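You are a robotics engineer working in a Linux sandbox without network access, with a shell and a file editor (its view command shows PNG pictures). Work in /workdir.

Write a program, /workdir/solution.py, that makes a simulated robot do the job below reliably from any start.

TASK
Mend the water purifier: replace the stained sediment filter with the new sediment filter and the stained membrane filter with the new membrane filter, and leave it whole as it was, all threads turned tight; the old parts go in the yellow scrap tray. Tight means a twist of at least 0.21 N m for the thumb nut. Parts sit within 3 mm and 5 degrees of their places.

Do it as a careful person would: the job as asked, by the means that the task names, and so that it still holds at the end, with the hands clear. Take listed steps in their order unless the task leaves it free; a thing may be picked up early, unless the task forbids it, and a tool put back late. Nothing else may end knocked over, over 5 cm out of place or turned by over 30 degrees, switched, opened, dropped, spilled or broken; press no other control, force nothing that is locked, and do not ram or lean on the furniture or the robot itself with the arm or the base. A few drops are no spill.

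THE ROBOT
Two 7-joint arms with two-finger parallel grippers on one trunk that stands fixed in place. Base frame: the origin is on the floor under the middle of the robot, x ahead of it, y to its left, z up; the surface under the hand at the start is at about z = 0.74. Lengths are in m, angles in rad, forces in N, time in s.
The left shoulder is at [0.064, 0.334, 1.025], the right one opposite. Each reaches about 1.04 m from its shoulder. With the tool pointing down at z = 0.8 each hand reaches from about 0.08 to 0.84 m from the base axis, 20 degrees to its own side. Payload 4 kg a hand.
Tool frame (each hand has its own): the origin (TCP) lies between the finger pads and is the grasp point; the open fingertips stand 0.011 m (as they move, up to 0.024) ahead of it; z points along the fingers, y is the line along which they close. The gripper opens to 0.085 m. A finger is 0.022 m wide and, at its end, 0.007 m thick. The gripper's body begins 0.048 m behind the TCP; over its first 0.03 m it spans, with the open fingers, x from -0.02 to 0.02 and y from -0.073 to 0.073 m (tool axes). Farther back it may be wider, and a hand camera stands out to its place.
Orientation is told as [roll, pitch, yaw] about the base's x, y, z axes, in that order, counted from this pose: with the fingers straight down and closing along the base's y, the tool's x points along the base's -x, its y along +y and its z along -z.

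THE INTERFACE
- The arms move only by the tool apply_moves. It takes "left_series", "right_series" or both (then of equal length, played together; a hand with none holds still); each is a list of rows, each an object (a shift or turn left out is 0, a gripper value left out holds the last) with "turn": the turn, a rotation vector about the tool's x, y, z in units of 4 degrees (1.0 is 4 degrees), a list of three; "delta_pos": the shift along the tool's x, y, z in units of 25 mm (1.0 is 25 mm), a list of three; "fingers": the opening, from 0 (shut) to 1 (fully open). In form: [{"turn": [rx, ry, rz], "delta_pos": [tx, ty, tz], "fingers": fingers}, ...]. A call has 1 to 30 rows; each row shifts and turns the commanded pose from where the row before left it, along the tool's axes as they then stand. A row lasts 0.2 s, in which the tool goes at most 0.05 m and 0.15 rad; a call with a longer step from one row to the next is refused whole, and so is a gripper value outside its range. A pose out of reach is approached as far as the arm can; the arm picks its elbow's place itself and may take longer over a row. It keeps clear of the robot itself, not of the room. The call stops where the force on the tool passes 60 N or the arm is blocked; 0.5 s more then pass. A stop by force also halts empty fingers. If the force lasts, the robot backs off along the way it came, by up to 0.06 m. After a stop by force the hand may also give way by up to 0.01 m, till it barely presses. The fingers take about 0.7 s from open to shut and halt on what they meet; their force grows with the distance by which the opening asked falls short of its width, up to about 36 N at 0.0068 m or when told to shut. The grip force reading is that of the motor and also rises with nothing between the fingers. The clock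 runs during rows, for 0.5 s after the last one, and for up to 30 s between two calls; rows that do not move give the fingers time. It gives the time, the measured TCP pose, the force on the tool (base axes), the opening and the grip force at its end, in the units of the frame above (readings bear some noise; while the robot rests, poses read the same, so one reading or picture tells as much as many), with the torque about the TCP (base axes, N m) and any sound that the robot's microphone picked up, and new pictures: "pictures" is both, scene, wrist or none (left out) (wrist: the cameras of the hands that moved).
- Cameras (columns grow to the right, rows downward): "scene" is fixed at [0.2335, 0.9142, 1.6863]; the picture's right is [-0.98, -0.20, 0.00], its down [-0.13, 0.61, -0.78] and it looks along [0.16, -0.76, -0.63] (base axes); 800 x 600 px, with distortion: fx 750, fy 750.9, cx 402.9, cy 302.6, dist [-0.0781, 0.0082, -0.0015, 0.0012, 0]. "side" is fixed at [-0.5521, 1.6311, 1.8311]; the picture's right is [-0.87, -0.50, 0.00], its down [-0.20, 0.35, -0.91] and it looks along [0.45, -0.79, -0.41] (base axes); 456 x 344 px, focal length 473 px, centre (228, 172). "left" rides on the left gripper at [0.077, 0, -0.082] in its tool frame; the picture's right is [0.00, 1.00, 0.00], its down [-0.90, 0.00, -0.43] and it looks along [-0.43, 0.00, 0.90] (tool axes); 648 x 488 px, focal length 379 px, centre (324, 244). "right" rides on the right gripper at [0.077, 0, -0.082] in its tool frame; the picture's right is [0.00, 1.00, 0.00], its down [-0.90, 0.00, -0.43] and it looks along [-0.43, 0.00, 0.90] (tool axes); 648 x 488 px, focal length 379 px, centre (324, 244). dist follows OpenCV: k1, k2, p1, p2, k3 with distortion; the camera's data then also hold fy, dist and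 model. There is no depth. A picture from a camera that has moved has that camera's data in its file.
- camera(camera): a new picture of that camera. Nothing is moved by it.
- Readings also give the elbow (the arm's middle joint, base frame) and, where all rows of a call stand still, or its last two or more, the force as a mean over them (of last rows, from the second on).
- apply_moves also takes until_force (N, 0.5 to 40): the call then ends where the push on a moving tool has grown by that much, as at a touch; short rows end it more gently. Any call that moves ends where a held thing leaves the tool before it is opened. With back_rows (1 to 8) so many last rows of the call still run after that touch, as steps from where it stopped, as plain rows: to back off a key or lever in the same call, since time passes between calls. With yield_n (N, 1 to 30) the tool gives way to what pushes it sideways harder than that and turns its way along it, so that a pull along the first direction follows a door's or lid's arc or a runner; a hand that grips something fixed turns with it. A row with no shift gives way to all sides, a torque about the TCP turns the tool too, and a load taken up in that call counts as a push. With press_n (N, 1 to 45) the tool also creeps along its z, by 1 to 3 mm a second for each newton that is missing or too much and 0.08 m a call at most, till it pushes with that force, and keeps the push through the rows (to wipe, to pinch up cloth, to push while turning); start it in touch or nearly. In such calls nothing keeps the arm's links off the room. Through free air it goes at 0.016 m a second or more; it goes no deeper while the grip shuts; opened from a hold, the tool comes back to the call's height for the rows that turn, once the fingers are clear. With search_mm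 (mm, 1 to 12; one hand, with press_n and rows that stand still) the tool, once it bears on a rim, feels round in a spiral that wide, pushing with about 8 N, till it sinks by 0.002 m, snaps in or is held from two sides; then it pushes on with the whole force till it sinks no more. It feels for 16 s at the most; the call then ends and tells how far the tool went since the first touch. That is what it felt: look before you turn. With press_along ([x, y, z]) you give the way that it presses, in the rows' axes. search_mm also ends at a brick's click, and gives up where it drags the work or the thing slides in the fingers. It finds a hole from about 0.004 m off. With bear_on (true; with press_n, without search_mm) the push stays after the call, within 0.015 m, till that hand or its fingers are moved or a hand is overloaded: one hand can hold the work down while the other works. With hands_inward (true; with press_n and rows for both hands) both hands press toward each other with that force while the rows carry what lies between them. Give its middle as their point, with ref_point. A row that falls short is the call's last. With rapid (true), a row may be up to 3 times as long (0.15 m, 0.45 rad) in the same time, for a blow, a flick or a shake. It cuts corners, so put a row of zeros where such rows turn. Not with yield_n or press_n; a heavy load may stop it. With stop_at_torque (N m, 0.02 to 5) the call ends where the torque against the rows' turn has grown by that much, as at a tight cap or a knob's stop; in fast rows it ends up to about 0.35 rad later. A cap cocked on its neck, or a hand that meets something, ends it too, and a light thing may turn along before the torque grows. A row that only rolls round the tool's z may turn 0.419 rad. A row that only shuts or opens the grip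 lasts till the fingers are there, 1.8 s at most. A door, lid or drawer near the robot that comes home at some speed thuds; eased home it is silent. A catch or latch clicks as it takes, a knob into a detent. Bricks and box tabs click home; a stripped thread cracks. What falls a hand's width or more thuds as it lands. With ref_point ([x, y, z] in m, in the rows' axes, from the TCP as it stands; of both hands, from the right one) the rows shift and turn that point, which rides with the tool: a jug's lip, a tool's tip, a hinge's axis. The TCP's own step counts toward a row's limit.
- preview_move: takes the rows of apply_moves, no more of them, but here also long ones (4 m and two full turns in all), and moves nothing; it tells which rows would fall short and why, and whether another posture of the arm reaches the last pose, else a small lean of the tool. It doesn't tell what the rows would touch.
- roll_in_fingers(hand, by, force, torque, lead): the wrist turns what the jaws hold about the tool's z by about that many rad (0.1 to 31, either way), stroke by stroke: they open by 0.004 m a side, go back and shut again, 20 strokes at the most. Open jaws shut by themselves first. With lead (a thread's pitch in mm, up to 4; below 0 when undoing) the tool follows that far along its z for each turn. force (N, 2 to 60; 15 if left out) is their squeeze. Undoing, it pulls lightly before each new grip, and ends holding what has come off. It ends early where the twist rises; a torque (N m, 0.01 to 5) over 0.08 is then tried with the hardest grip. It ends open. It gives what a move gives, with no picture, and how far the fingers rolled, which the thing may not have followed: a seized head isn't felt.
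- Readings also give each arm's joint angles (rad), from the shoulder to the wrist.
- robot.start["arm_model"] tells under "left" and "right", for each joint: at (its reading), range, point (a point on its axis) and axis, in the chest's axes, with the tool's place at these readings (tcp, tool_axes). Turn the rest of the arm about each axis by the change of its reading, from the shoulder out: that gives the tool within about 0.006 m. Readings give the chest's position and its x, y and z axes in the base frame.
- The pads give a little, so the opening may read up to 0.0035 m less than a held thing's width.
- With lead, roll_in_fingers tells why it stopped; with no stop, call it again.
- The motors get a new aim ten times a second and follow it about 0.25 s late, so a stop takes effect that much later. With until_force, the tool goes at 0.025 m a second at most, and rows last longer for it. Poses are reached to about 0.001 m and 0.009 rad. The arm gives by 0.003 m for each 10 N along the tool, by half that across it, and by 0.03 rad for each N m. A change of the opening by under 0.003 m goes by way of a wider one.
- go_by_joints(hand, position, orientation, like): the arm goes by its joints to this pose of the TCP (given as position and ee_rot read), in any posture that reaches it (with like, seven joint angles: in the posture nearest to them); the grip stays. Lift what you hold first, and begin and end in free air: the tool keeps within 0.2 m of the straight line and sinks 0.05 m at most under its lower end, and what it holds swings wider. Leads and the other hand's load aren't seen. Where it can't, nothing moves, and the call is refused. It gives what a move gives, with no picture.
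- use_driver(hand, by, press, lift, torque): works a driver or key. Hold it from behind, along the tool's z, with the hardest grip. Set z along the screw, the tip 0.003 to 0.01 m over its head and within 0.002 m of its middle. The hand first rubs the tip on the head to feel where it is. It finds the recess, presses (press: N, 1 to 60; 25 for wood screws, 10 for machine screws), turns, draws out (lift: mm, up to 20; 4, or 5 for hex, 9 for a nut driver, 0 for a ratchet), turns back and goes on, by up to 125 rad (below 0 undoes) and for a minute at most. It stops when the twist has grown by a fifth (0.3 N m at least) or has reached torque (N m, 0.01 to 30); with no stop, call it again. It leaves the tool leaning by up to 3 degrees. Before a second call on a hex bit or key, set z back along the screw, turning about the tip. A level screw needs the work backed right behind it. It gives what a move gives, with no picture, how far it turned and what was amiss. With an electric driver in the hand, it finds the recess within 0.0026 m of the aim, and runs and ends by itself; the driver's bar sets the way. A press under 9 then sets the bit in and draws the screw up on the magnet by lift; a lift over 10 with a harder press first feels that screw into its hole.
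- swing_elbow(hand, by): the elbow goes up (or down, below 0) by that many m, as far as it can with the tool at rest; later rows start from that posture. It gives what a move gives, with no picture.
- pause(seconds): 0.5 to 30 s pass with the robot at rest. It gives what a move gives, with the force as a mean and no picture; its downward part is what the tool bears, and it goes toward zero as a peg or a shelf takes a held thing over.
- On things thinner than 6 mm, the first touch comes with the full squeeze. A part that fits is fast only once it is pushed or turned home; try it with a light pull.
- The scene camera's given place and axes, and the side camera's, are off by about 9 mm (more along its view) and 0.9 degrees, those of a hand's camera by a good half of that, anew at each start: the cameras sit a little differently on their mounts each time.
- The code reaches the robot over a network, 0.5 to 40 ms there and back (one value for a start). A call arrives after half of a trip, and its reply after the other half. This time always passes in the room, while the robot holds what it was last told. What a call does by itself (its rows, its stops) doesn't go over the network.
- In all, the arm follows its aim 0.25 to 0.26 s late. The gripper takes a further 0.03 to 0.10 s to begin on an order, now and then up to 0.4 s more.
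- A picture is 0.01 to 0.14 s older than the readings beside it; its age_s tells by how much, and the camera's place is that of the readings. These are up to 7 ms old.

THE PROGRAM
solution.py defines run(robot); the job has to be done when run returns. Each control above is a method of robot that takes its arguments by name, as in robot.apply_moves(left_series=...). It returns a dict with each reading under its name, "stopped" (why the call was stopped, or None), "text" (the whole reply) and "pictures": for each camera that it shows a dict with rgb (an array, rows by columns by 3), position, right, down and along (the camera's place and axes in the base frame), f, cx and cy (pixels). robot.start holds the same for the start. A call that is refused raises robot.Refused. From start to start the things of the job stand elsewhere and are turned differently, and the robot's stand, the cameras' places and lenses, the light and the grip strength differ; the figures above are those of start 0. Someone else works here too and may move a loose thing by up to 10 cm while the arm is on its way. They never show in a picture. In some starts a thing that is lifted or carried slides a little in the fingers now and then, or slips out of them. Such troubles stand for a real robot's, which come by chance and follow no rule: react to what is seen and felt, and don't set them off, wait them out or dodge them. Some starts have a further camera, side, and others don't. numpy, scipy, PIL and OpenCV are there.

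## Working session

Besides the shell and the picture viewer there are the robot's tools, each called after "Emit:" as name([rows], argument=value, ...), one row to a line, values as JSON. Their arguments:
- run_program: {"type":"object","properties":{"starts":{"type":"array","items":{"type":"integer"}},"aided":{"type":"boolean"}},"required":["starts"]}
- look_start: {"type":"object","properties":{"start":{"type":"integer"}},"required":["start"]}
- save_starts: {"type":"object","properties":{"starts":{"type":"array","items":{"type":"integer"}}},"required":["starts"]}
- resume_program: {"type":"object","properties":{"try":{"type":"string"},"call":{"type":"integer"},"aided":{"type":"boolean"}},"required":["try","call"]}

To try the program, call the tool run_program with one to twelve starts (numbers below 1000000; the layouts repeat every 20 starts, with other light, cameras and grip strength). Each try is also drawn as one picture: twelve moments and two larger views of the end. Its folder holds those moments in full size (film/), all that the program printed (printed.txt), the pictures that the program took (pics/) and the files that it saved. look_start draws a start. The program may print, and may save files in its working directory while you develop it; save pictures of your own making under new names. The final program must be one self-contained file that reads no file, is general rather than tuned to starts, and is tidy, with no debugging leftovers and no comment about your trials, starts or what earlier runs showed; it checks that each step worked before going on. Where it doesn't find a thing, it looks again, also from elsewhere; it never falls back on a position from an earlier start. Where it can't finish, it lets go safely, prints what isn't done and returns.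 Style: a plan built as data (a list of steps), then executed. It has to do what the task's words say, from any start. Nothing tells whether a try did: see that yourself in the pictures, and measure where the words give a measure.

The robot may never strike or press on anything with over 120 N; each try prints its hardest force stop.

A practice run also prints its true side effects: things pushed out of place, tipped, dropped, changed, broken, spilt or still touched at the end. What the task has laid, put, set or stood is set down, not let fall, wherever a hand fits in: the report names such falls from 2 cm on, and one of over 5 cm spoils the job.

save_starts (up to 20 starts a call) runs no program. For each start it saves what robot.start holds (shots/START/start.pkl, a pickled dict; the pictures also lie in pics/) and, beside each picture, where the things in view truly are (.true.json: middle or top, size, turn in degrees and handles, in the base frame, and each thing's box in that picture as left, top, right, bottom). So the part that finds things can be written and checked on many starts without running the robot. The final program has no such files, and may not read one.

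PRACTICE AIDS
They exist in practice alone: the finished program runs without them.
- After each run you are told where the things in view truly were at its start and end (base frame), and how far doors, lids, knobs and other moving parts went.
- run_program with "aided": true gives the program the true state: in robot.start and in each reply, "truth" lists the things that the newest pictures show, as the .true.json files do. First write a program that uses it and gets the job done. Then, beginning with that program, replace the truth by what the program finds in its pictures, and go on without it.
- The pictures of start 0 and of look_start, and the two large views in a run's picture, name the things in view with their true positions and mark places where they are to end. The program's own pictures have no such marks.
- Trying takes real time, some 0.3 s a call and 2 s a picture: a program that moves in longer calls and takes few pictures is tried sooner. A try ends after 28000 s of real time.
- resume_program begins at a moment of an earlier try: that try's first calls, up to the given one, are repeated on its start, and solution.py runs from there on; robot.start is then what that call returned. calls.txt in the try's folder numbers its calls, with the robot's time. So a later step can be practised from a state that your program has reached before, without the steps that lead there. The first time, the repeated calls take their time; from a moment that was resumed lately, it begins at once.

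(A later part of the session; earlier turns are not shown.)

View /tmp/m0.png

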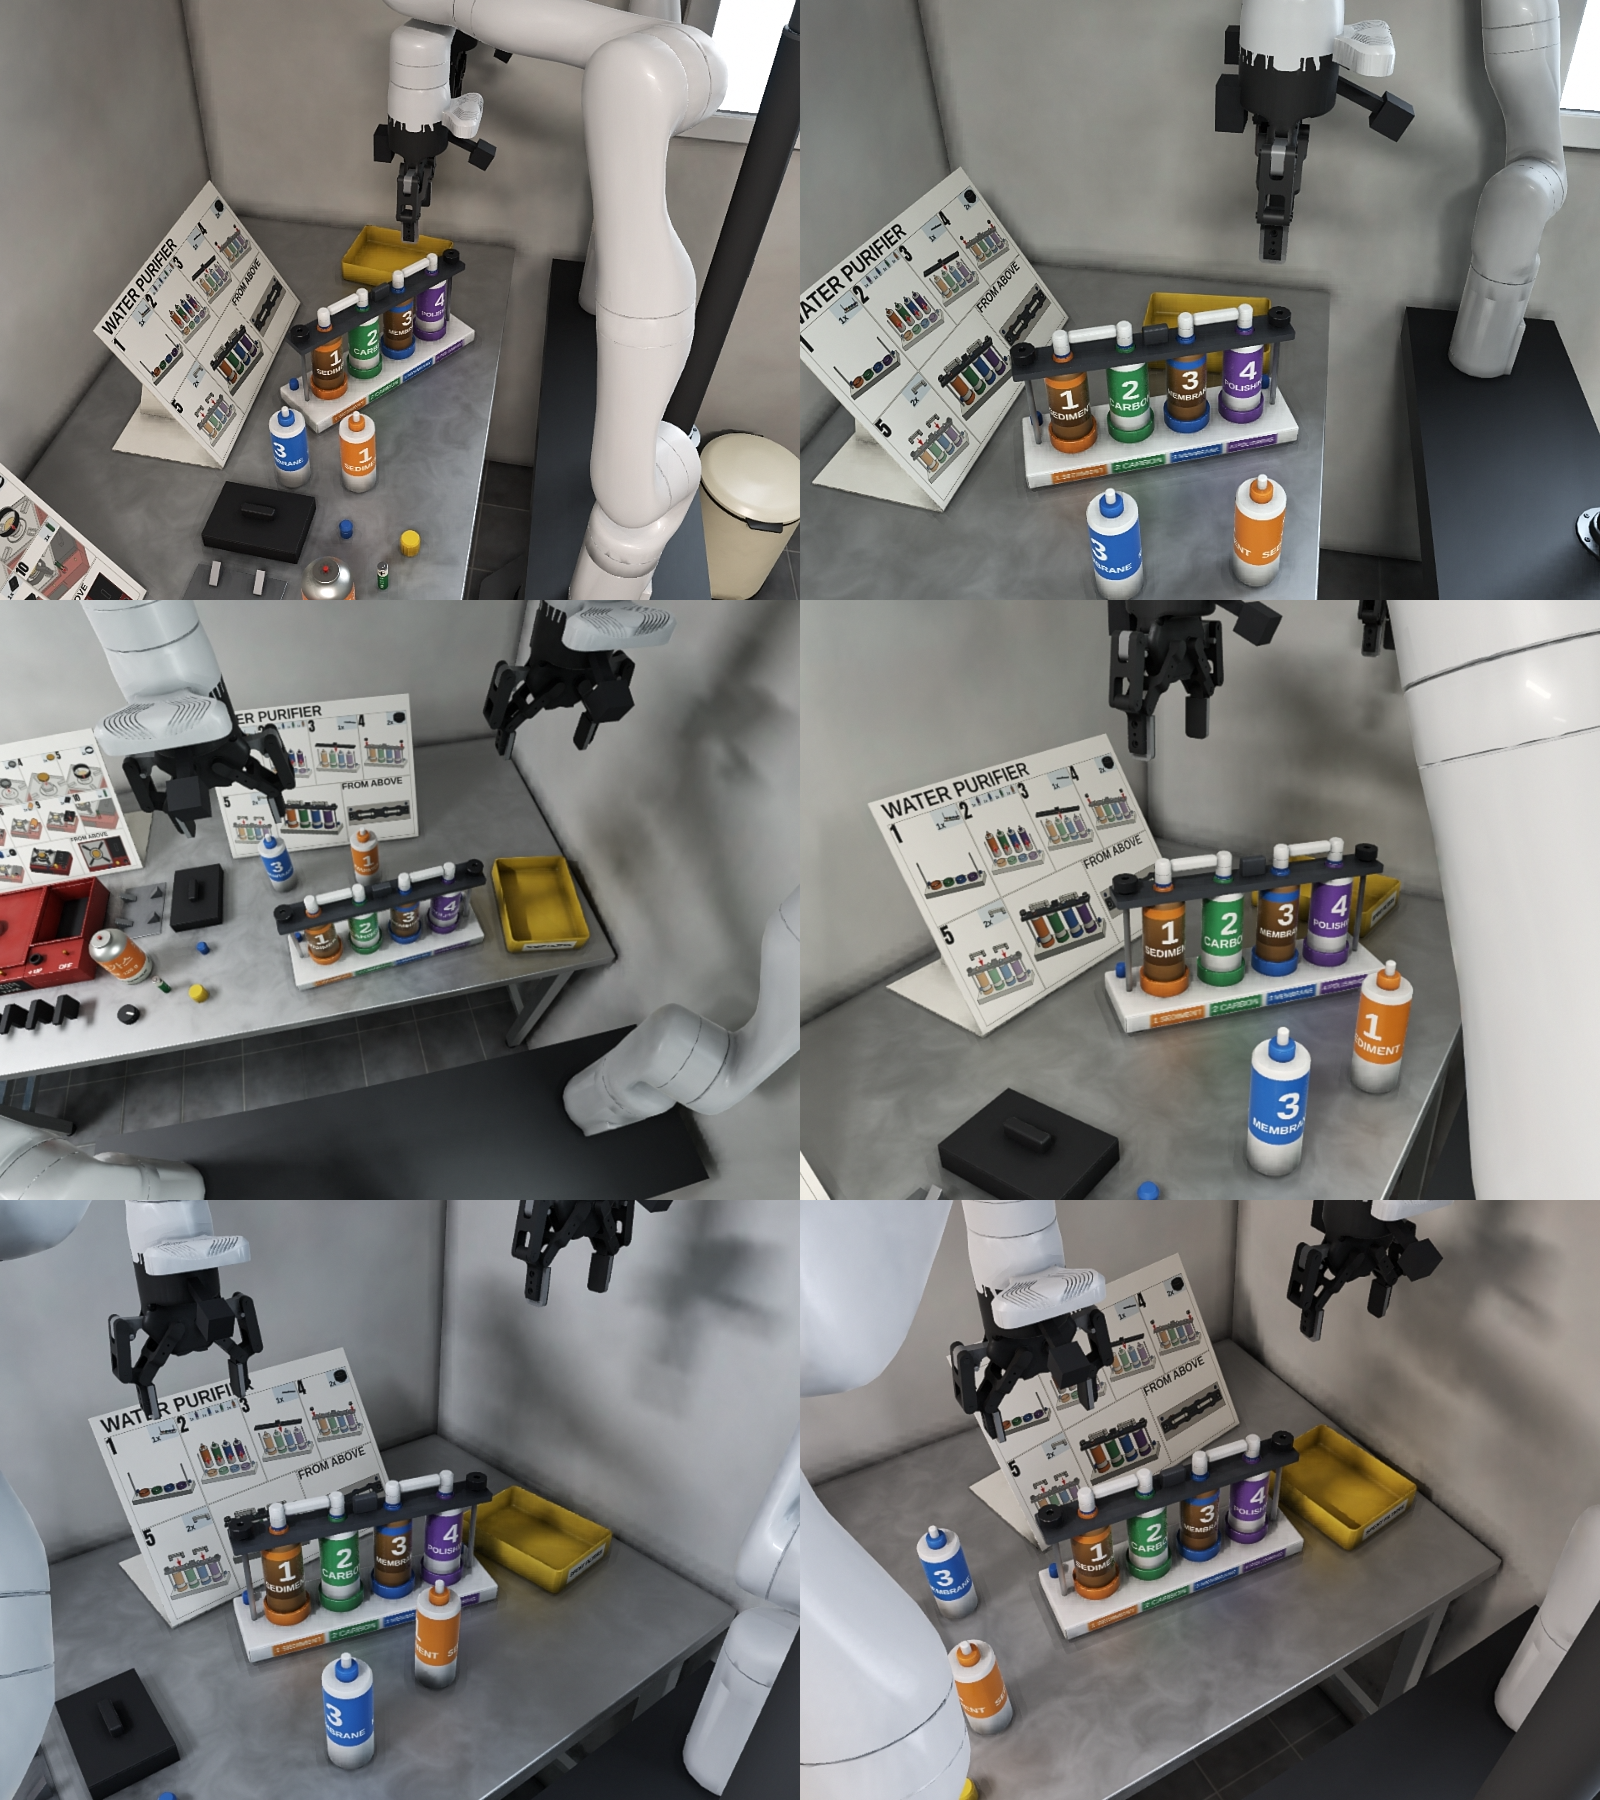

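View /tmp/m1.png

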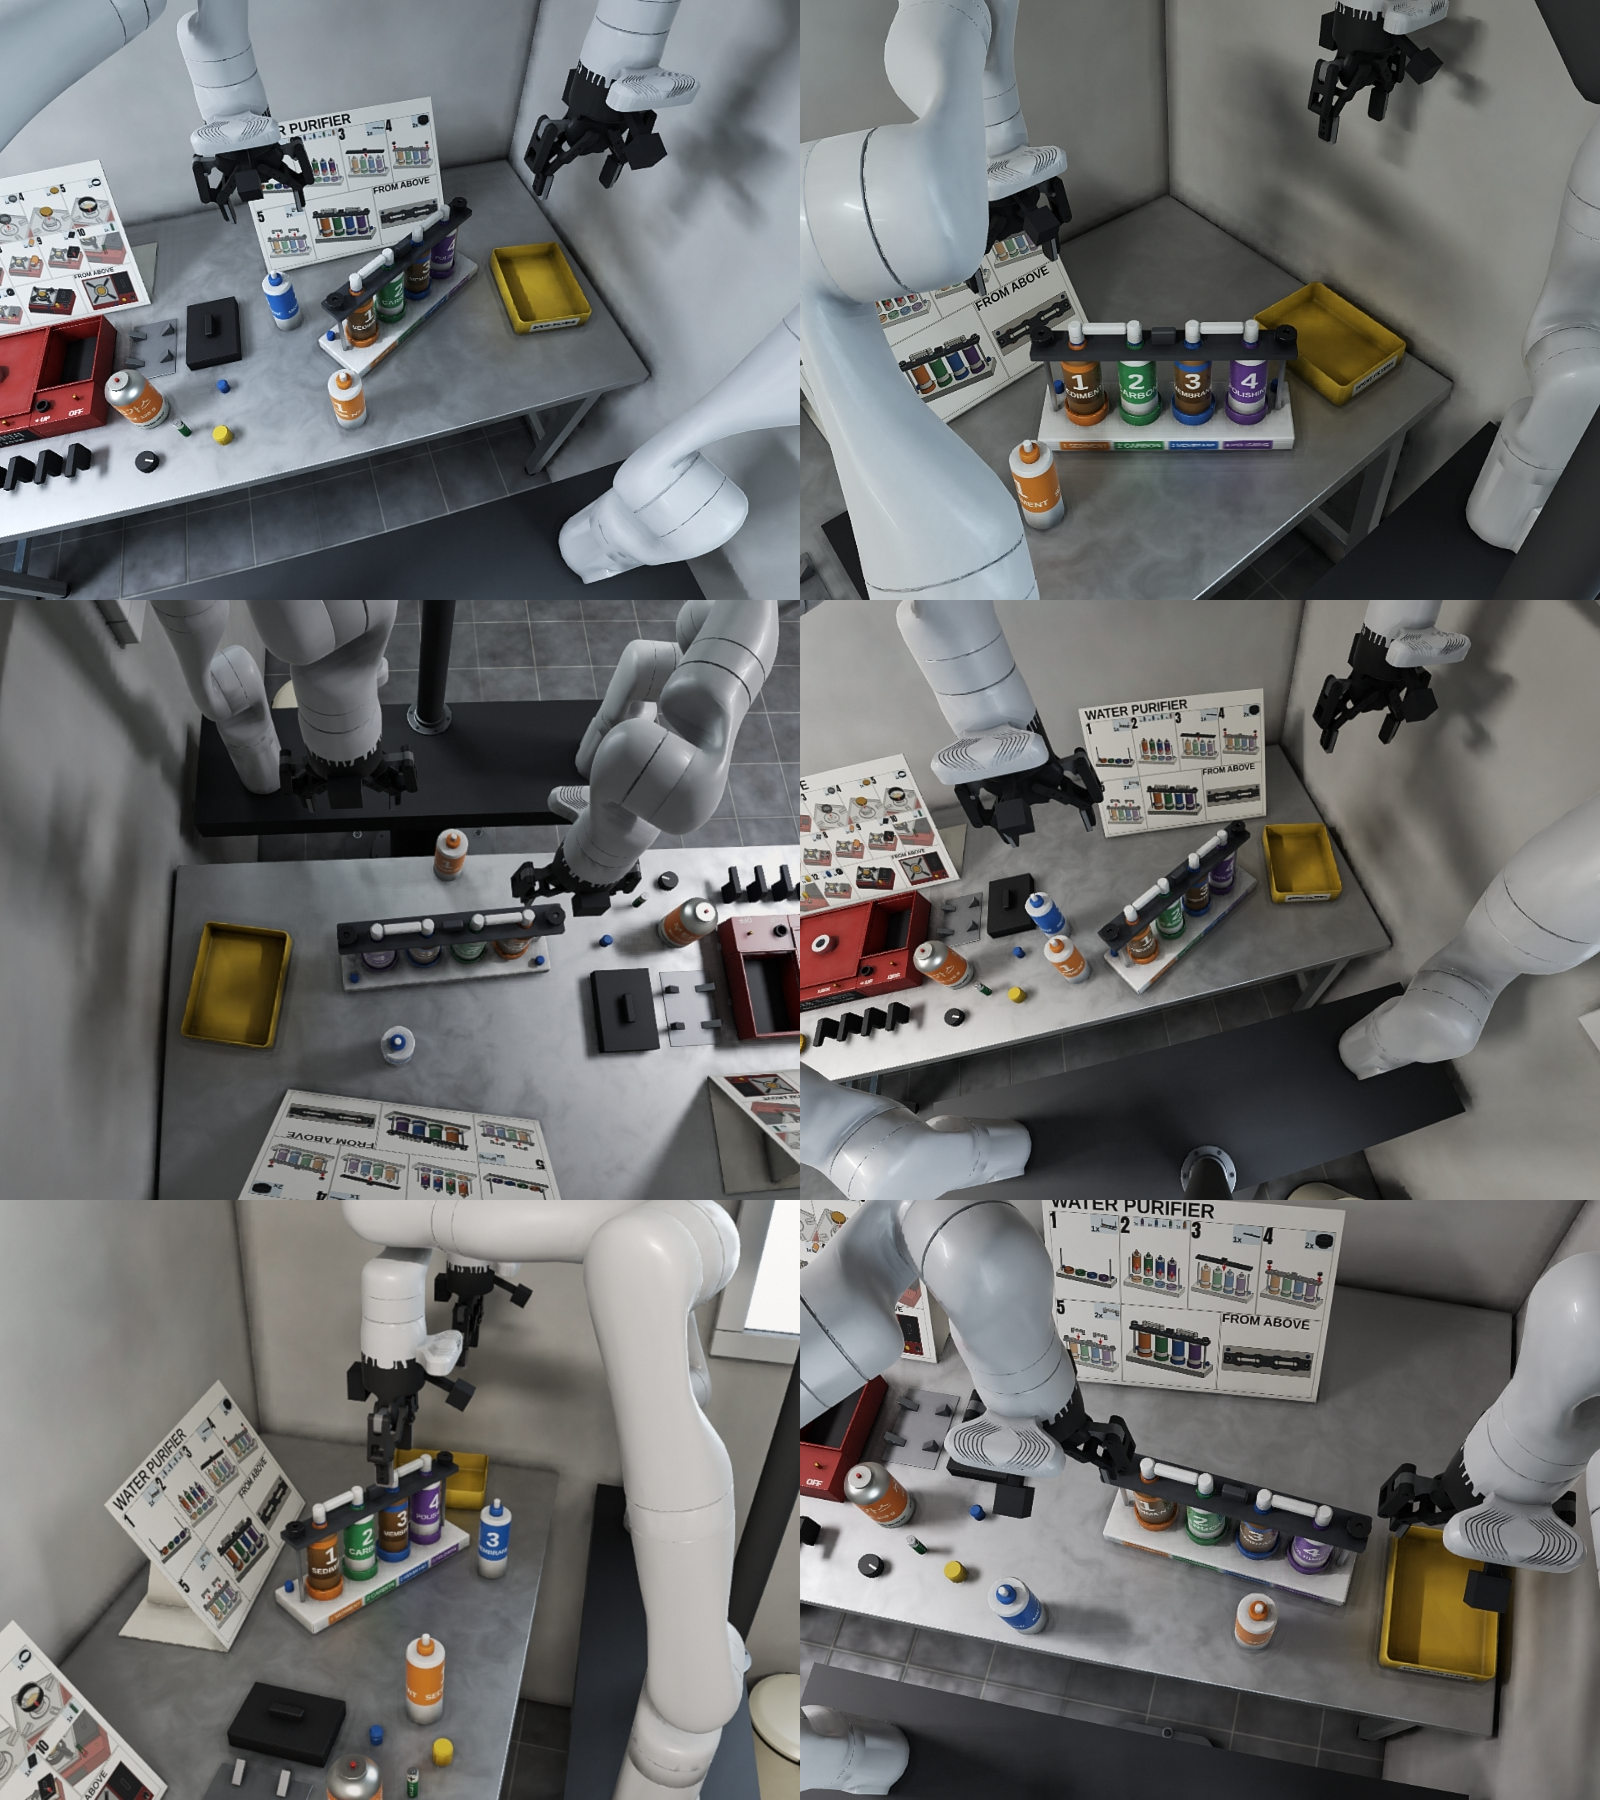

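```bash
cd /workdir; python3 - <<'E'
from PIL import Image
W=Image.new('RGB',(648*3,488*4))
for j in range(6):
    for k,c in enumerate(['right','left']):
        n=j*2+k
        W.paste(Image.open(f'/workdir/shots/{j+1}/pics/000_{c}.png'),((n%3)*648,(n//3)*488))
W.save(f'/tmp/w0.png')
E
python3 - <<'E'
import json
for i in range(20):
    out={}
    for c in ['scene','left','right','side']:
        t=json.load(open(f'/workdir/shots/{i}/pics/000_{c}.true.json'))['things']
        for x in t:
            if x['name'] in('scrap','purifier leaflet','purifier base'): out[x['name']]=(x.get('centre',x.get('top')),x['yaw'])
    j=json.load(open(f'/workdir/shots/{i}/pics/000_scene.json'))
    l=json.load(open(f'/workdir/shots/{i}/pics/000_left.json'))
    r=json.load(open(f'/workdir/shots/{i}/pics/000_right.json'))
    print(i,out,j['position'],j['f'],l['f'],r['f'],l.get('dist'))
E
```

```text
0 {'purifier base': ([0.449, -0.055, 0.829], -128.0), 'scrap': ([0.482, -0.359, 0.744], -97.0)} [0.2335, 0.9142, 1.6863] 750.0 379.2 379.2 None
1 {'purifier base': ([0.518, -0.078, 0.829], -156.0), 'scrap': ([0.489, -0.3, 0.744], -85.0)} [0.3505, 0.5951, 1.428] 703.2 379.2 379.2 None
2 {'purifier base': ([0.42, -0.062, 0.829], -86.0), 'scrap': ([0.434, -0.374, 0.744], -99.0)} [0.0203, -0.0168, 1.4836] 442.4 379.2 379.2 None
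3 {'purifier base': ([0.463, -0.13, 0.829], -131.0), 'scrap': ([0.467, -0.42, 0.744], -95.0)} [0.1105, 0.6078, 1.2648] 733.5 379.2 379.2 None
4 {'purifier base': ([0.52, -0.16, 0.829], -105.0), 'scrap': ([0.484, -0.456, 0.744], -83.0), 'purifier leaflet': ([0.752, -0.117, 0.873], -85.0)} [-0.0916, 0.234, 1.3786] 669.1 379.2 379.2 None
5 {'purifier base': ([0.491, -0.079, 0.829], -97.0), 'scrap': ([0.485, -0.368, 0.744], -83.0)} [-0.1051, 0.287, 1.542] 750.0 379.2 379.2 None
6 {'purifier base': ([0.57, -0.176, 0.829], -58.0), 'scrap': ([0.535, -0.459, 0.744], -96.0)} [0.0235, -0.0218, 1.4885] 453.1 379.2 379.2 None
7 {'purifier base': ([0.479, -0.105, 0.829], -131.0), 'scrap': ([0.425, -0.392, 0.744], -92.0), 'purifier leaflet': ([0.788, 0.084, 0.873], -87.0)} [-0.0826, 0.3226, 1.5937] 750.0 379.2 379.2 None
8 {'purifier base': ([0.432, -0.001, 0.829], -87.0), 'scrap': ([0.48, -0.36, 0.744], -100.0)} [0.684, -0.0917, 1.8446] 636.5 379.2 379.2 None
9 {'purifier base': ([0.413, -0.071, 0.829], -59.0), 'scrap': ([0.488, -0.367, 0.744], -102.0)} [0.016, -0.0185, 1.4795] 381.9 379.2 379.2 None
10 {'purifier base': ([0.528, -0.059, 0.829], -123.0), 'scrap': ([0.487, -0.363, 0.744], -84.0)} [0.2096, 0.9325, 1.5908] 750.0 379.2 379.2 None
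11 {'purifier base': ([0.458, -0.09, 0.829], -96.0), 'scrap': ([0.413, -0.397, 0.744], -89.0)} [0.0997, -0.1336, 1.7751] 750.0 379.2 379.2 None
12 {'purifier base': ([0.377, -0.205, 0.829], -90.0), 'scrap': ([0.555, -0.382, 0.744], -92.0)} [0.1006, -0.213, 2.1264] 750.0 379.2 379.2 None
13 {'purifier base': ([0.506, -0.091, 0.829], -88.0), 'scrap': ([0.559, -0.372, 0.744], -93.0)} [0.6951, 0.5282, 1.5419] 698.4 379.2 379.2 None
14 {'purifier base': ([0.444, -0.081, 0.829], -47.0), 'scrap': ([0.425, -0.369, 0.744], -107.0)} [0.0181, -0.0175, 1.4814] 458.2 379.2 379.2 None
15 {'purifier base': ([0.513, -0.142, 0.829], -99.0), 'scrap': ([0.375, -0.441, 0.744], -94.0)} [0.4289, 0.8524, 1.6532] 750.0 379.2 379.2 None
16 {'purifier base': ([0.436, -0.045, 0.829], -44.0), 'scrap': ([0.544, -0.331, 0.744], -111.0)} [0.2236, 0.7658, 1.2414] 750.0 379.2 379.2 None
17 {'purifier base': ([0.417, -0.138, 0.829], -85.0), 'scrap': ([0.4, -0.422, 0.744], -86.0), 'purifier leaflet': ([0.669, -0.226, 0.873], -79.0)} [0.0183, -0.014, 1.4809] 419.2 379.2 379.2 None
18 {'purifier base': ([0.414, -0.114, 0.829], -80.0), 'scrap': ([0.521, -0.436, 0.744], -87.0)} [0.0157, -0.0276, 1.4821] 439.5 379.2 379.2 None
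19 {'purifier base': ([0.512, -0.04, 0.829], -101.0), 'scrap': ([0.479, -0.363, 0.744], -110.0)} [0.0183, 0.6294, 1.1688] 642.8 379.2 379.2 None
```

View /tmp/w0.png

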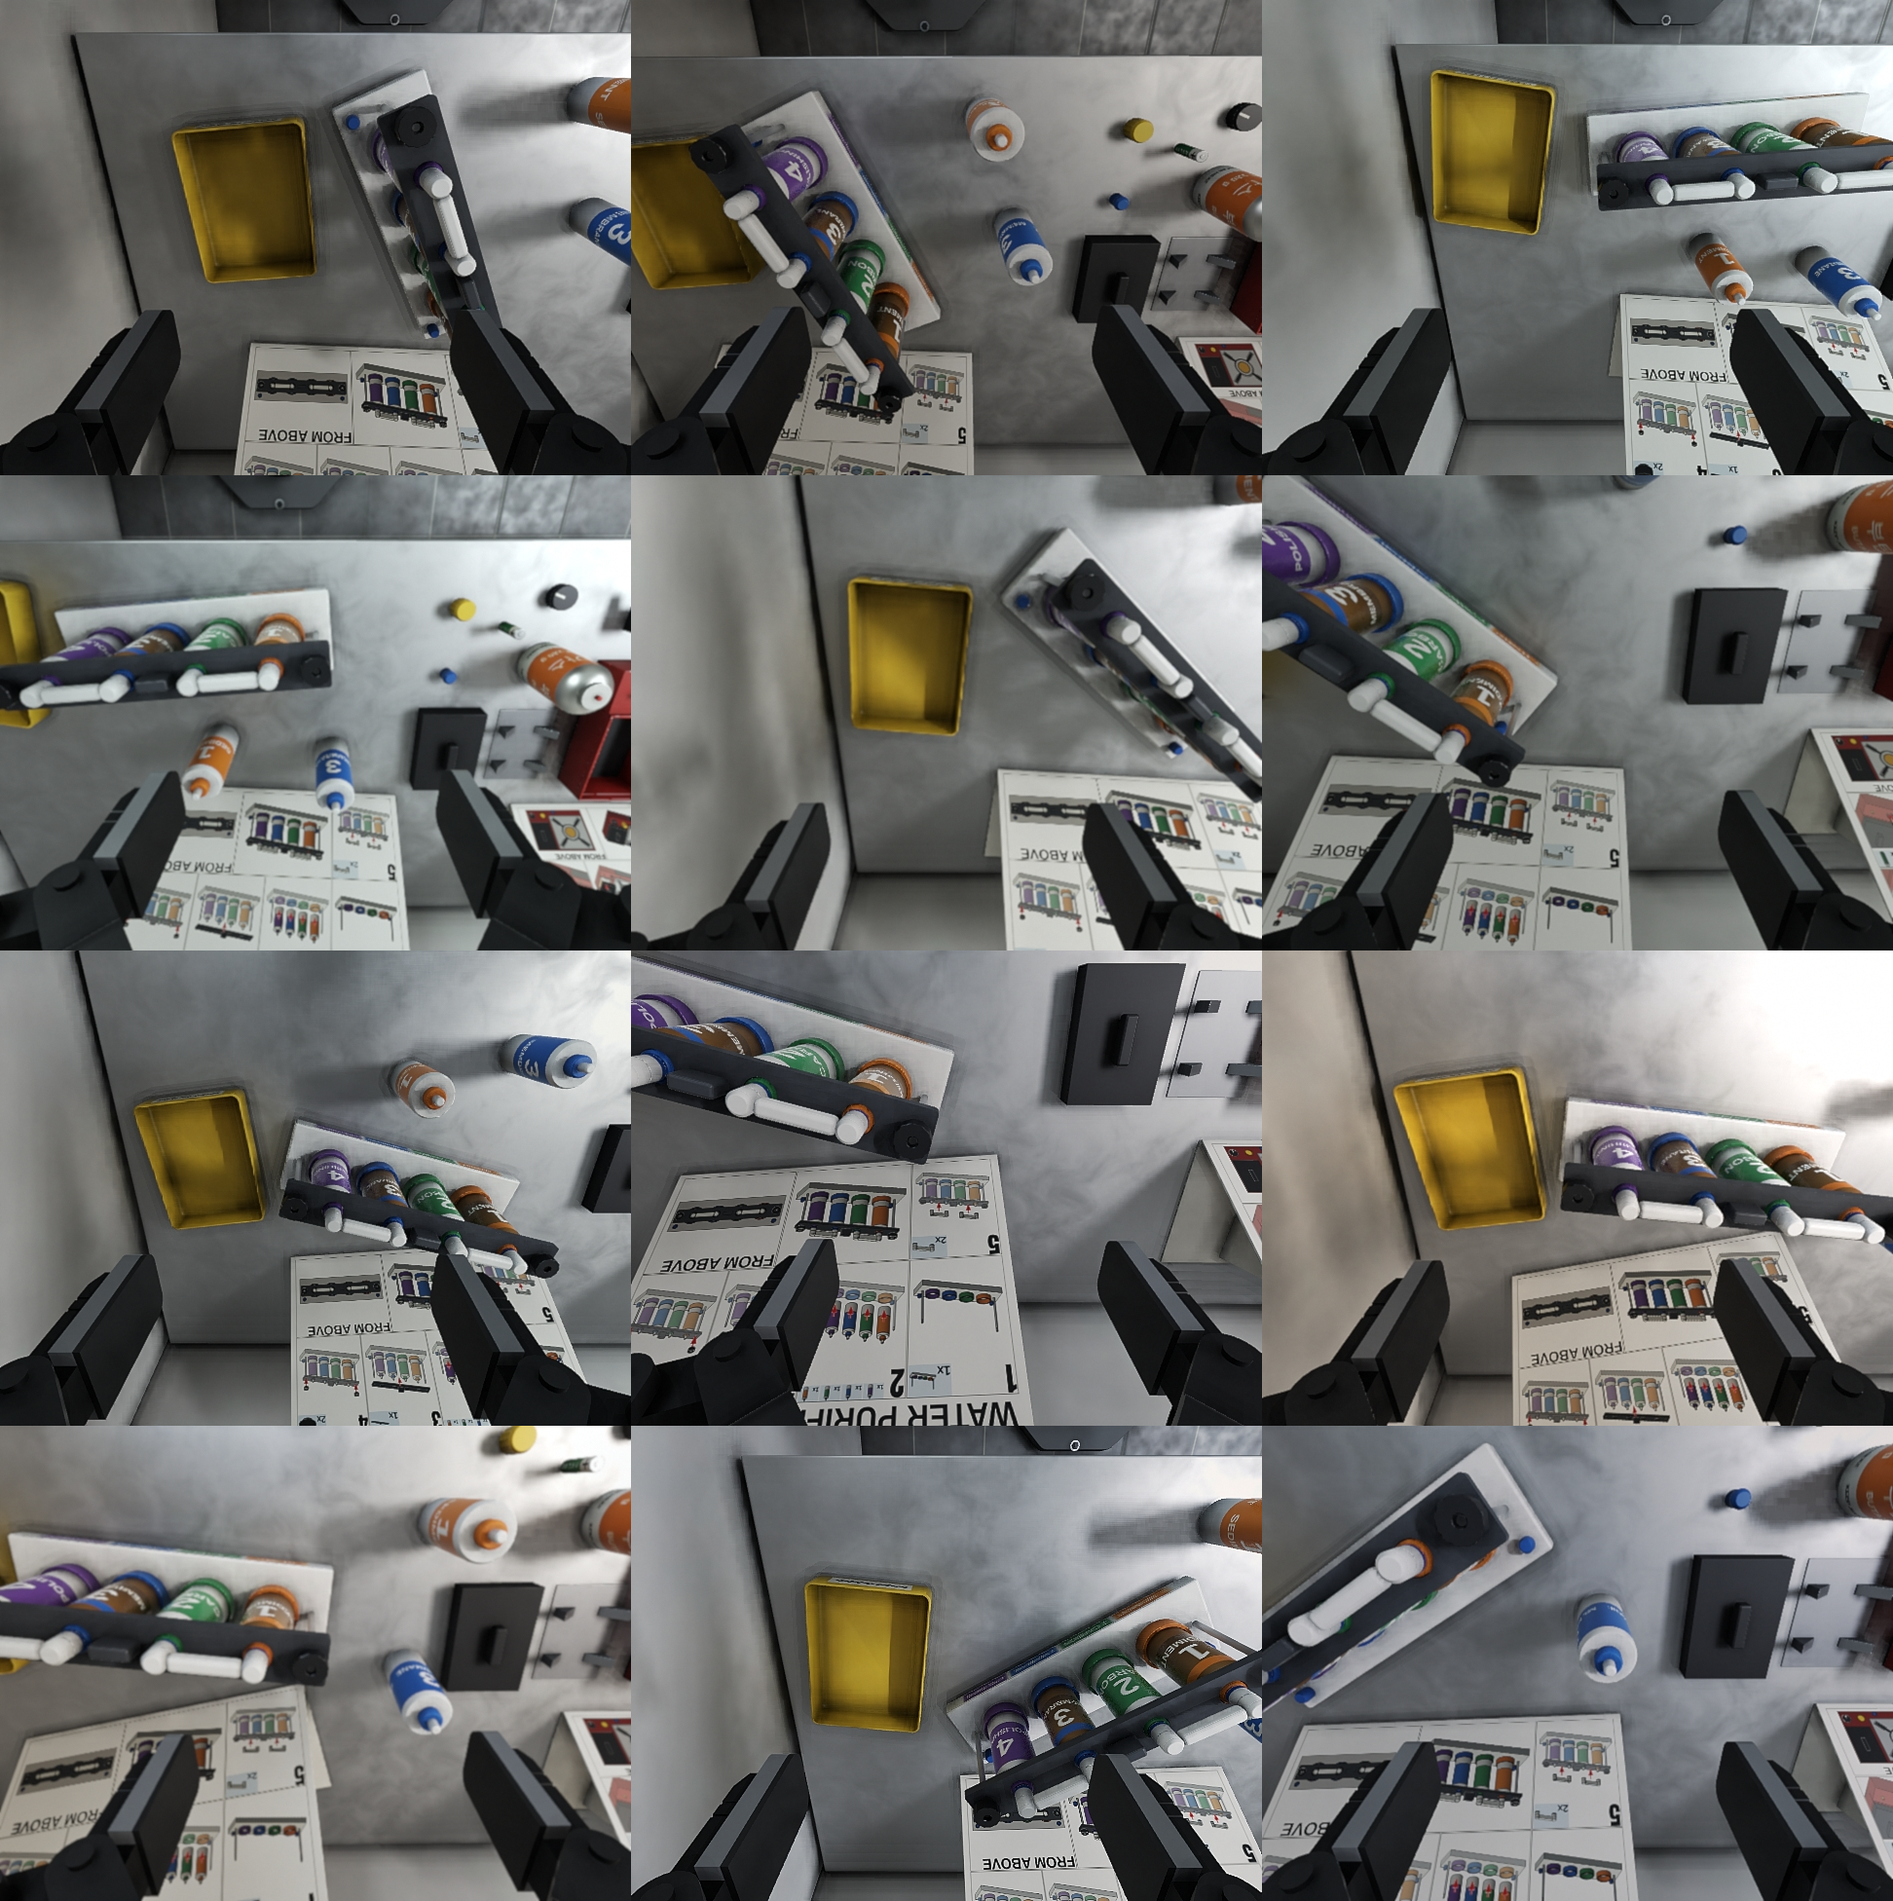

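```bash
mkdir -p /workdir/dev; cd /workdir; cat > dev/base.py <<'E'
import numpy as np, cv2, pickle, time
from scipy.spatial.transform import Rotation as Rot
R0 = np.diag([-1.0, 1.0, -1.0])
def down(yaw, pitch=0.0):
    return Rot.from_euler('z', yaw).as_matrix() @ Rot.from_euler('y', pitch).as_matrix() @ R0
class Arm:
    def __init__(s, bot, name):
        s.bot, s.name = bot, name
    @property
    def p(s): return np.array(s.bot.last[s.name + '_position'], float)
    @property
    def R(s): return Rot.from_euler('xyz', s.bot.last[s.name + '_ee_rot']).as_matrix() @ R0
    @property
    def f(s): return np.array(s.bot.last[s.name + '_wrist_force'], float)
    @property
    def w(s): return s.bot.last[s.name + '_gripper_width']
    def rows(s, p, R, step=0.03, turn=0.12, fingers=None, p0=None, Rs=None):
        p0 = s.p if p0 is None else p0; Rs = s.R if Rs is None else Rs
        rv = Rot.from_matrix(Rs.T @ R).as_rotvec()
        n = int(max(1, np.ceil(np.linalg.norm(p - p0) / step), np.ceil(np.linalg.norm(rv) / turn)))
        out = []
        for i in range(n):
            Ri = Rs @ Rot.from_rotvec(rv * i / n).as_matrix()
            r = dict(delta_pos=list(map(float, Ri.T @ (p - p0) / n / 0.025)), turn=list(map(float, rv / n / np.radians(4))))
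            if fingers is not None: r['fingers'] = fingers
            out.append(r)
        return out
    def play(s, rows, **kw):
        for i in range(0, len(rows), 30):
            r = s.bot.call('apply_moves', **{s.name + '_series': rows[i:i + 30]}, **kw)
            if r['stopped']: break
        return r
    def go(s, p, R=None, step=0.03, turn=0.12, fingers=None, **kw):
        p = np.array(p, float); R = s.R if R is None else R
        r = s.play(s.rows(p, R, step, turn, fingers), **kw)
        print(' go', s.name, 'err', np.round((s.p - p) * 1000, 1), np.round(np.degrees(Rot.from_matrix(s.R @ R.T).as_rotvec()), 2), 'F', s.f, 'w', s.w, 'stop', r['stopped'], extra(r))
        return r
    def grip(s, w):
        r = s.play([dict(fingers=float(w / 0.085))])
        print(' grip', s.w, r[s.name + '_gripper_force'], s.f, extra(r))
        return r
    def shot(s, tag):
        r = s.bot.robot.camera(camera=s.name)
        pic = r['pictures'][s.name]
        pickle.dump(dict(pic=pic, p=s.p, R=s.R, truth=r.get('truth'), w=s.w), open(f'shot_{tag}.pkl', 'wb'))
        return r
def extra(r):
    return [l for l in r['text'].split('\n') if not l.startswith(('left_', 'right_', 'chest', 't:'))]
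class Bot:
    def __init__(s, robot):
        s.robot = robot; s.last = dict(robot.start)
        s.left, s.right = Arm(s, 'left'), Arm(s, 'right')
    def call(s, name, **kw):
        r = getattr(s.robot, name)(**kw)
        s.last.update(r)
        return r
def truth(r, name):
    t = r['truth']
    if isinstance(t, dict): t = t.get('things', t)
    return [x for x in t if x['name'] == name]
E
cat > dev/e1.py <<'E'
def run(robot):
    b = Bot(robot)
    print(robot.start['truth'])
    base = truth(robot.start, 'purifier base')[0]
    c = np.array(base['centre']); a = np.radians(base['yaw'])
    u = np.array([np.cos(a), np.sin(a), 0]); v = np.array([-u[1], u[0], 0])
    b.left.go([0.35, 0.36, 1.15], down(0.6))
    A = b.right
    def P(x, y, z): return np.array([c[0], c[1], 0]) + u * x + v * y + [0, 0, z]
    A.go(P(0, 0, 1.1), down(a)); r = A.shot('a'); print(r['text'], list(r))
    A.go(P(0.13, 0, 0.97), down(a)); A.shot('b')
    A.go(P(0.0, 0, 0.97), down(a)); A.shot('c')
    A.go(P(-0.13, 0, 0.97), down(a)); A.shot('d')
    A.go(P(-0.11, 0, 0.98), down(a + np.pi / 2)); A.shot('e')
    A.go(P(0.0, 0, 0.98), down(a + np.pi / 2)); A.shot('f')
    A.go(P(0.11, 0, 0.98), down(a + np.pi / 2)); A.shot('g')
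    A.go(P(0.11, -0.08, 0.98), down(a + np.pi / 2, -0.6)); A.shot('h')
    A.go(P(0.11, -0.08, 0.92), down(a + np.pi / 2, -0.8)); A.shot('i')
    A.go(P(0.11, -0.08, 1.1), down(a + np.pi / 2, -0.0))
    A.go([0.55, -0.05, 1.05], down(-0.1, -0.5)); A.shot('j')
E
cat dev/base.py dev/e1.py > solution.py
```

```text
(no output)
```

Emit:
run_program(starts=[0], aided=true)

```text
start 0: the program ran to its end; ended at 26 s after 22 calls; force stops 0; side effects: none; picture: runs/002_start0/film.png
truly, at the start (base frame, m): purifier base middle [0.449, -0.055, 0.829], turned -128.0 degrees; sediment filter middle [0.43, 0.191, 0.816], turned -139.0 degrees; carbon filter middle [0.473, -0.025, 0.846], turned -128.0 degrees; membrane filter middle [0.532, 0.203, 0.816], turned -15.0 degrees; polishing filter middle [0.379, -0.144, 0.846], turned -128.0 degrees; clamp plate middle [0.449, -0.055, 0.912], turned -128.0 degrees; link pipe middle [0.496, 0.005, 0.923], turned -128.0 degrees; link pipe middle [0.402, -0.115, 0.923], turned -128.0 degrees; thumb nut middle [0.548, 0.071, 0.914], turned -128.0 degrees; thumb nut middle [0.35, -0.181, 0.914], turned -128.0 degrees; stained sediment filter middle [0.52, 0.035, 0.846], turned -128.0 degrees; stained membrane filter middle [0.426, -0.085, 0.846], turned -128.0 degrees; scrap top [0.482, -0.359, 0.744], turned -97.0 degrees; yellow scrap tray middle [0.482, -0.359, 0.762], turned -97.0 degrees
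truly, at the end (base frame, m): purifier base middle [0.449, -0.055, 0.829], turned -128.0 degrees; sediment filter middle [0.43, 0.191, 0.816], turned -139.0 degrees; carbon filter middle [0.473, -0.025, 0.846], turned -128.0 degrees; membrane filter middle [0.532, 0.203, 0.816], turned -15.0 degrees; polishing filter middle [0.379, -0.144, 0.846], turned -128.0 degrees; clamp plate middle [0.449, -0.055, 0.912], turned -128.0 degrees; link pipe middle [0.496, 0.005, 0.923], turned -128.0 degrees; link pipe middle [0.402, -0.115, 0.923], turned -128.0 degrees; thumb nut middle [0.548, 0.071, 0.914], turned -128.0 degrees; thumb nut middle [0.35, -0.181, 0.914], turned -128.0 degrees; stained sediment filter middle [0.52, 0.035, 0.846], turned -128.0 degrees; stained membrane filter middle [0.426, -0.085, 0.846], turned -128.0 degrees; scrap top [0.482, -0.359, 0.744], turned -97.0 degrees; purifier leaflet middle [0.742, 0.008, 0.873], turned -89.0 degrees; orange gas can middle [0.41, 0.425, 0.805], turned -90.0 degrees; green battery middle [0.355, 0.36, 0.765], turned -90.0 degrees
5, 0.923]}, {'name': 'stained sediment filter', 'centre': [0.52, 0.035, 0.846], 'size': [0.052, 0.052, 0.152], 'yaw': -128.0, 'tilt': 0, 'foot_top_z': [0.77, 0.922]}, {'name': 'stained membrane filter', 'centre': [0.426, -0.085, 0.846], 'size': [0.052, 0.052, 0.152], 'yaw': -128.0, 'tilt': 0, 'foot_top_z': [0.77, 0.922]}, {'name': 'scrap', 'top': [0.482, -0.359, 0.744], 'size': [0.144, 0.194], 'yaw': -97.0}, {'name': 'yellow scrap tray', 'centre': [0.482, -0.359, 0.762], 'size': [0.15, 0.2, 0.045], 'yaw': -97.0, 'tilt': 0, 'foot_top_z': [0.74, 0.785]}]
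 go left err [-0.6  0.4 -0.6] [-0.03 -0.16  0.11] F [ 0.  -0.4 -0.1] w 0.0852 stop None ["left joints allow a turn about the tool's z of: [0.349, -5.585]"]
 go right err [-0.6  0.6 -0.3] [-0.25  0.05  0.12] F [-0.6 -0.4 -0.6] w 0.0851 stop None ["right joints allow a turn about the tool's z of: [4.014, -3.491]"]
taken ['stopped', 'text', 'taken', 'truth', 'pictures']
 go right err [ 0.5 -0.3 -0.7] [ 0.31  0.12 -0.4 ] F [-0.1  0.6  0. ] w 0.0851 stop None ["right joints allow a turn about the tool's z of: [3.665, -2.793]"]
 go right err [-1.   1.5 -0.3] [-0.27 -0.16  0.12] F [ 0.2  0.5 -0.2] w 0.0851 stop None ["right joints allow a turn about the tool's z of: [4.363, -3.665]"]
 go right err [0.1 0.2 0.8] [ 0.25 -0.05  0.  ] F [-1.4 -0.1  0.5] w 0.0851 stop None ["right joints allow a turn about the tool's z of: [3.665, -3.142]"]
 go right err [ 0.3 -1.2  0.5] [-0.21  0.01  0.3 ] F [0.5 0.5 0.4] w 0.0851 stop None ["right joints allow a turn about the tool's z of: [5.236, -1.571]"]
 go right err [ 0.2 -0.2  0.3] [ 0.42 -0.11 -0.33] F [-0.2  0.4 -0.2] w 0.0851 stop None ["right joints allow a turn about the tool's z of: [5.934, -2.094]"]
 go right err [-0.2 -0.5  1. ] [-0.09  0.07  0.3 ] F [ 0.4 -0.3  1.1] w 0.0851 stop None ["right joints allow a turn about the tool's z of: [5.061, -2.269]"]
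 go right err [ 0.3  1.5 -0.9] [-0.22  0.1   0.02] F [ 0.   1.  -0.1] w 0.0851 stop None ["right joints allow a turn about the tool's z of: [4.014, -2.793]"]
 go right err [0.5 0.  0.6] [ 0.2   0.06 -0.38] F [-0.1  0.2  0. ] w 0.0851 stop None ["right joints allow a turn about the tool's z of: [4.014, -2.967]"]
 go right err [-0.3  0.1 -0.7] [-0.14 -0.18  0.41] F [-0.4  0.3 -0.3] w 0.0851 stop None ["right joints allow a turn about the tool's z of: [4.712, -1.396]"]
 go right err [-1.5  0.5  0.1] [-0.15  0.48 -0.11] F [-0.3  0.4  0.5] w 0.0851 stop None ["right joints allow a turn about the tool's z of: [6.283, -1.222]"]
```

```bash
cd /workdir; ls runs/002_start0 runs/002_start0/pics; cat > dev/mont.py <<'E'
import sys
from PIL import Image
# usage: mont.py out cols scale files...
out, cols, sc, files = sys.argv[1], int(sys.argv[2]), float(sys.argv[3]), sys.argv[4:]
ims=[Image.open(f).convert('RGB') for f in files]
ims=[i.resize((int(i.width*sc),int(i.height*sc)),Image.LANCZOS) for i in ims]
w=max(i.width for i in ims); h=max(i.height for i in ims)
W=Image.new('RGB',(w*cols,h*((len(ims)+cols-1)//cols)))
for n,i in enumerate(ims): W.paste(i,((n%cols)*w,(n//cols)*h))
W.save(out)
E
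python3 dev/mont.py /tmp/a.png 3 1 $(ls runs/002_start0/pics/*right.png | tail -9)
```

```text
runs/002_start0:
calls.txt
film
film.png
pics
printed.txt
shot_a.pkl
shot_b.pkl
shot_c.pkl
shot_d.pkl
shot_e.pkl
shot_f.pkl
shot_g.pkl
shot_h.pkl
shot_i.pkl
shot_j.pkl
solution.py

runs/002_start0/pics:
000_left.json
000_left.png
000_right.json
000_right.png
000_scene.json
000_scene.png
000_side.json
000_side.png
004_right.json
004_right.png
006_right.json
006_right.png
008_right.json
008_right.png
011_right.json
011_right.png
013_right.json
013_right.png
015_right.json
015_right.png
018_right.json
018_right.png
020_right.json
020_right.png
022_right.json
022_right.png
026_right.json
026_right.png
```

View /tmp/a.png

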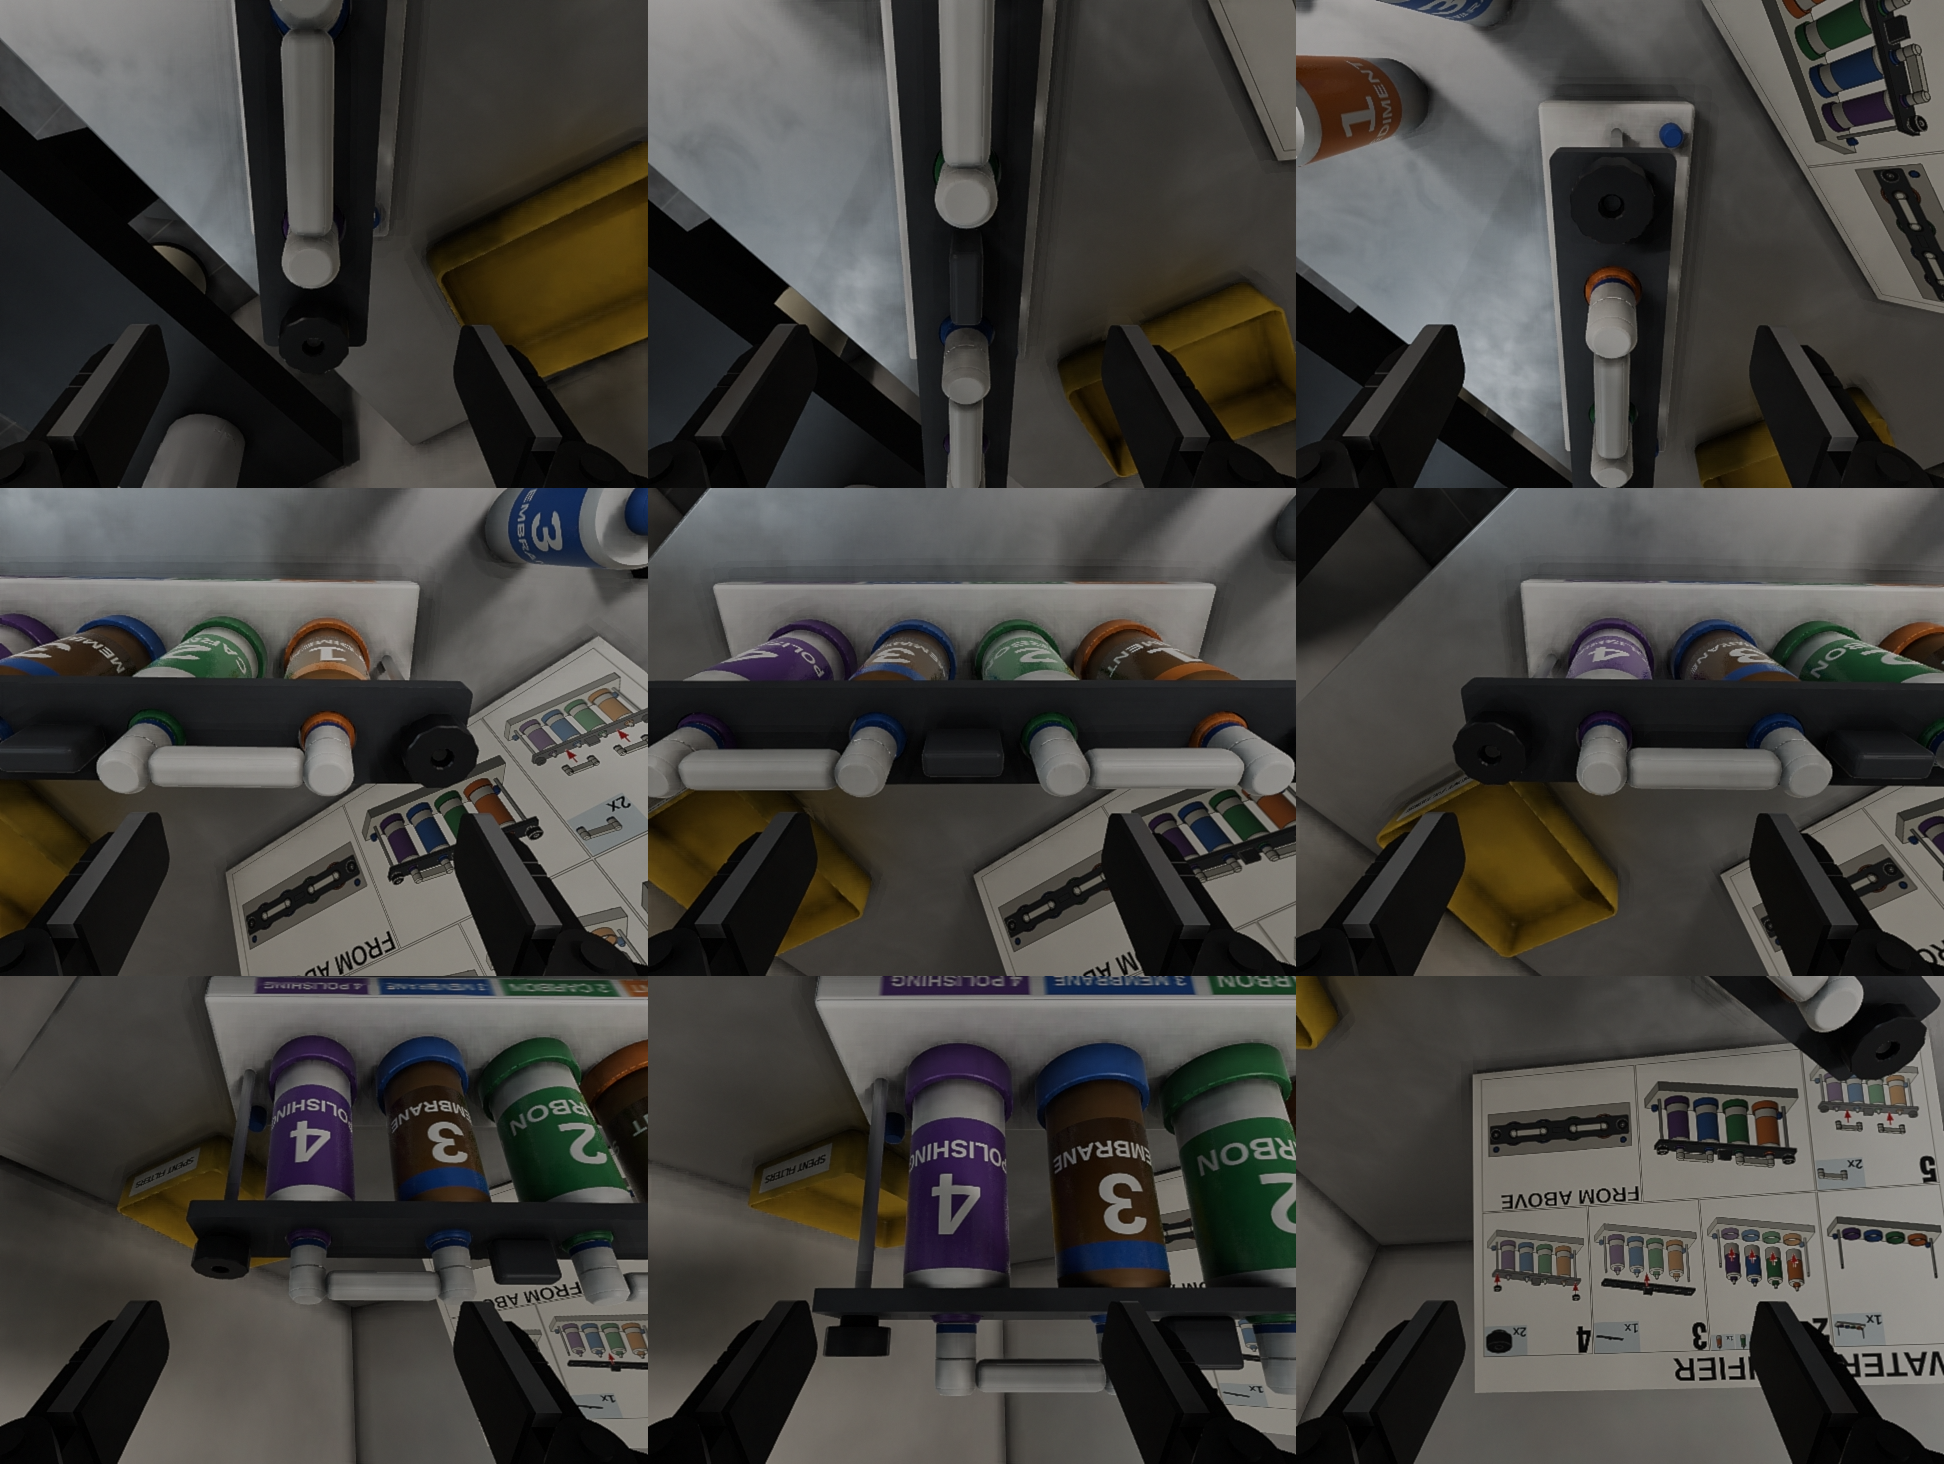

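```bash
cd /workdir; python3 - <<'E'
from PIL import Image
import numpy as np
def g(im): return Image.fromarray((255*(np.asarray(im.convert('RGB'))/170.).clip(0,1)**0.7).astype('uint8'))
a=g(Image.open('runs/002_start0/pics/022_right.png').crop((140,220,560,440)).rotate(180).resize((1260,660),Image.LANCZOS))
b=g(Image.open('runs/002_start0/pics/026_right.png').crop((170,70,648,400)).rotate(180).resize((1260,870),Image.LANCZOS))
W=Image.new('RGB',(1260,1530)); W.paste(a,(0,0)); W.paste(b,(0,660)); W.save('/tmp/a.png')
E
```

```text
(no output)
```

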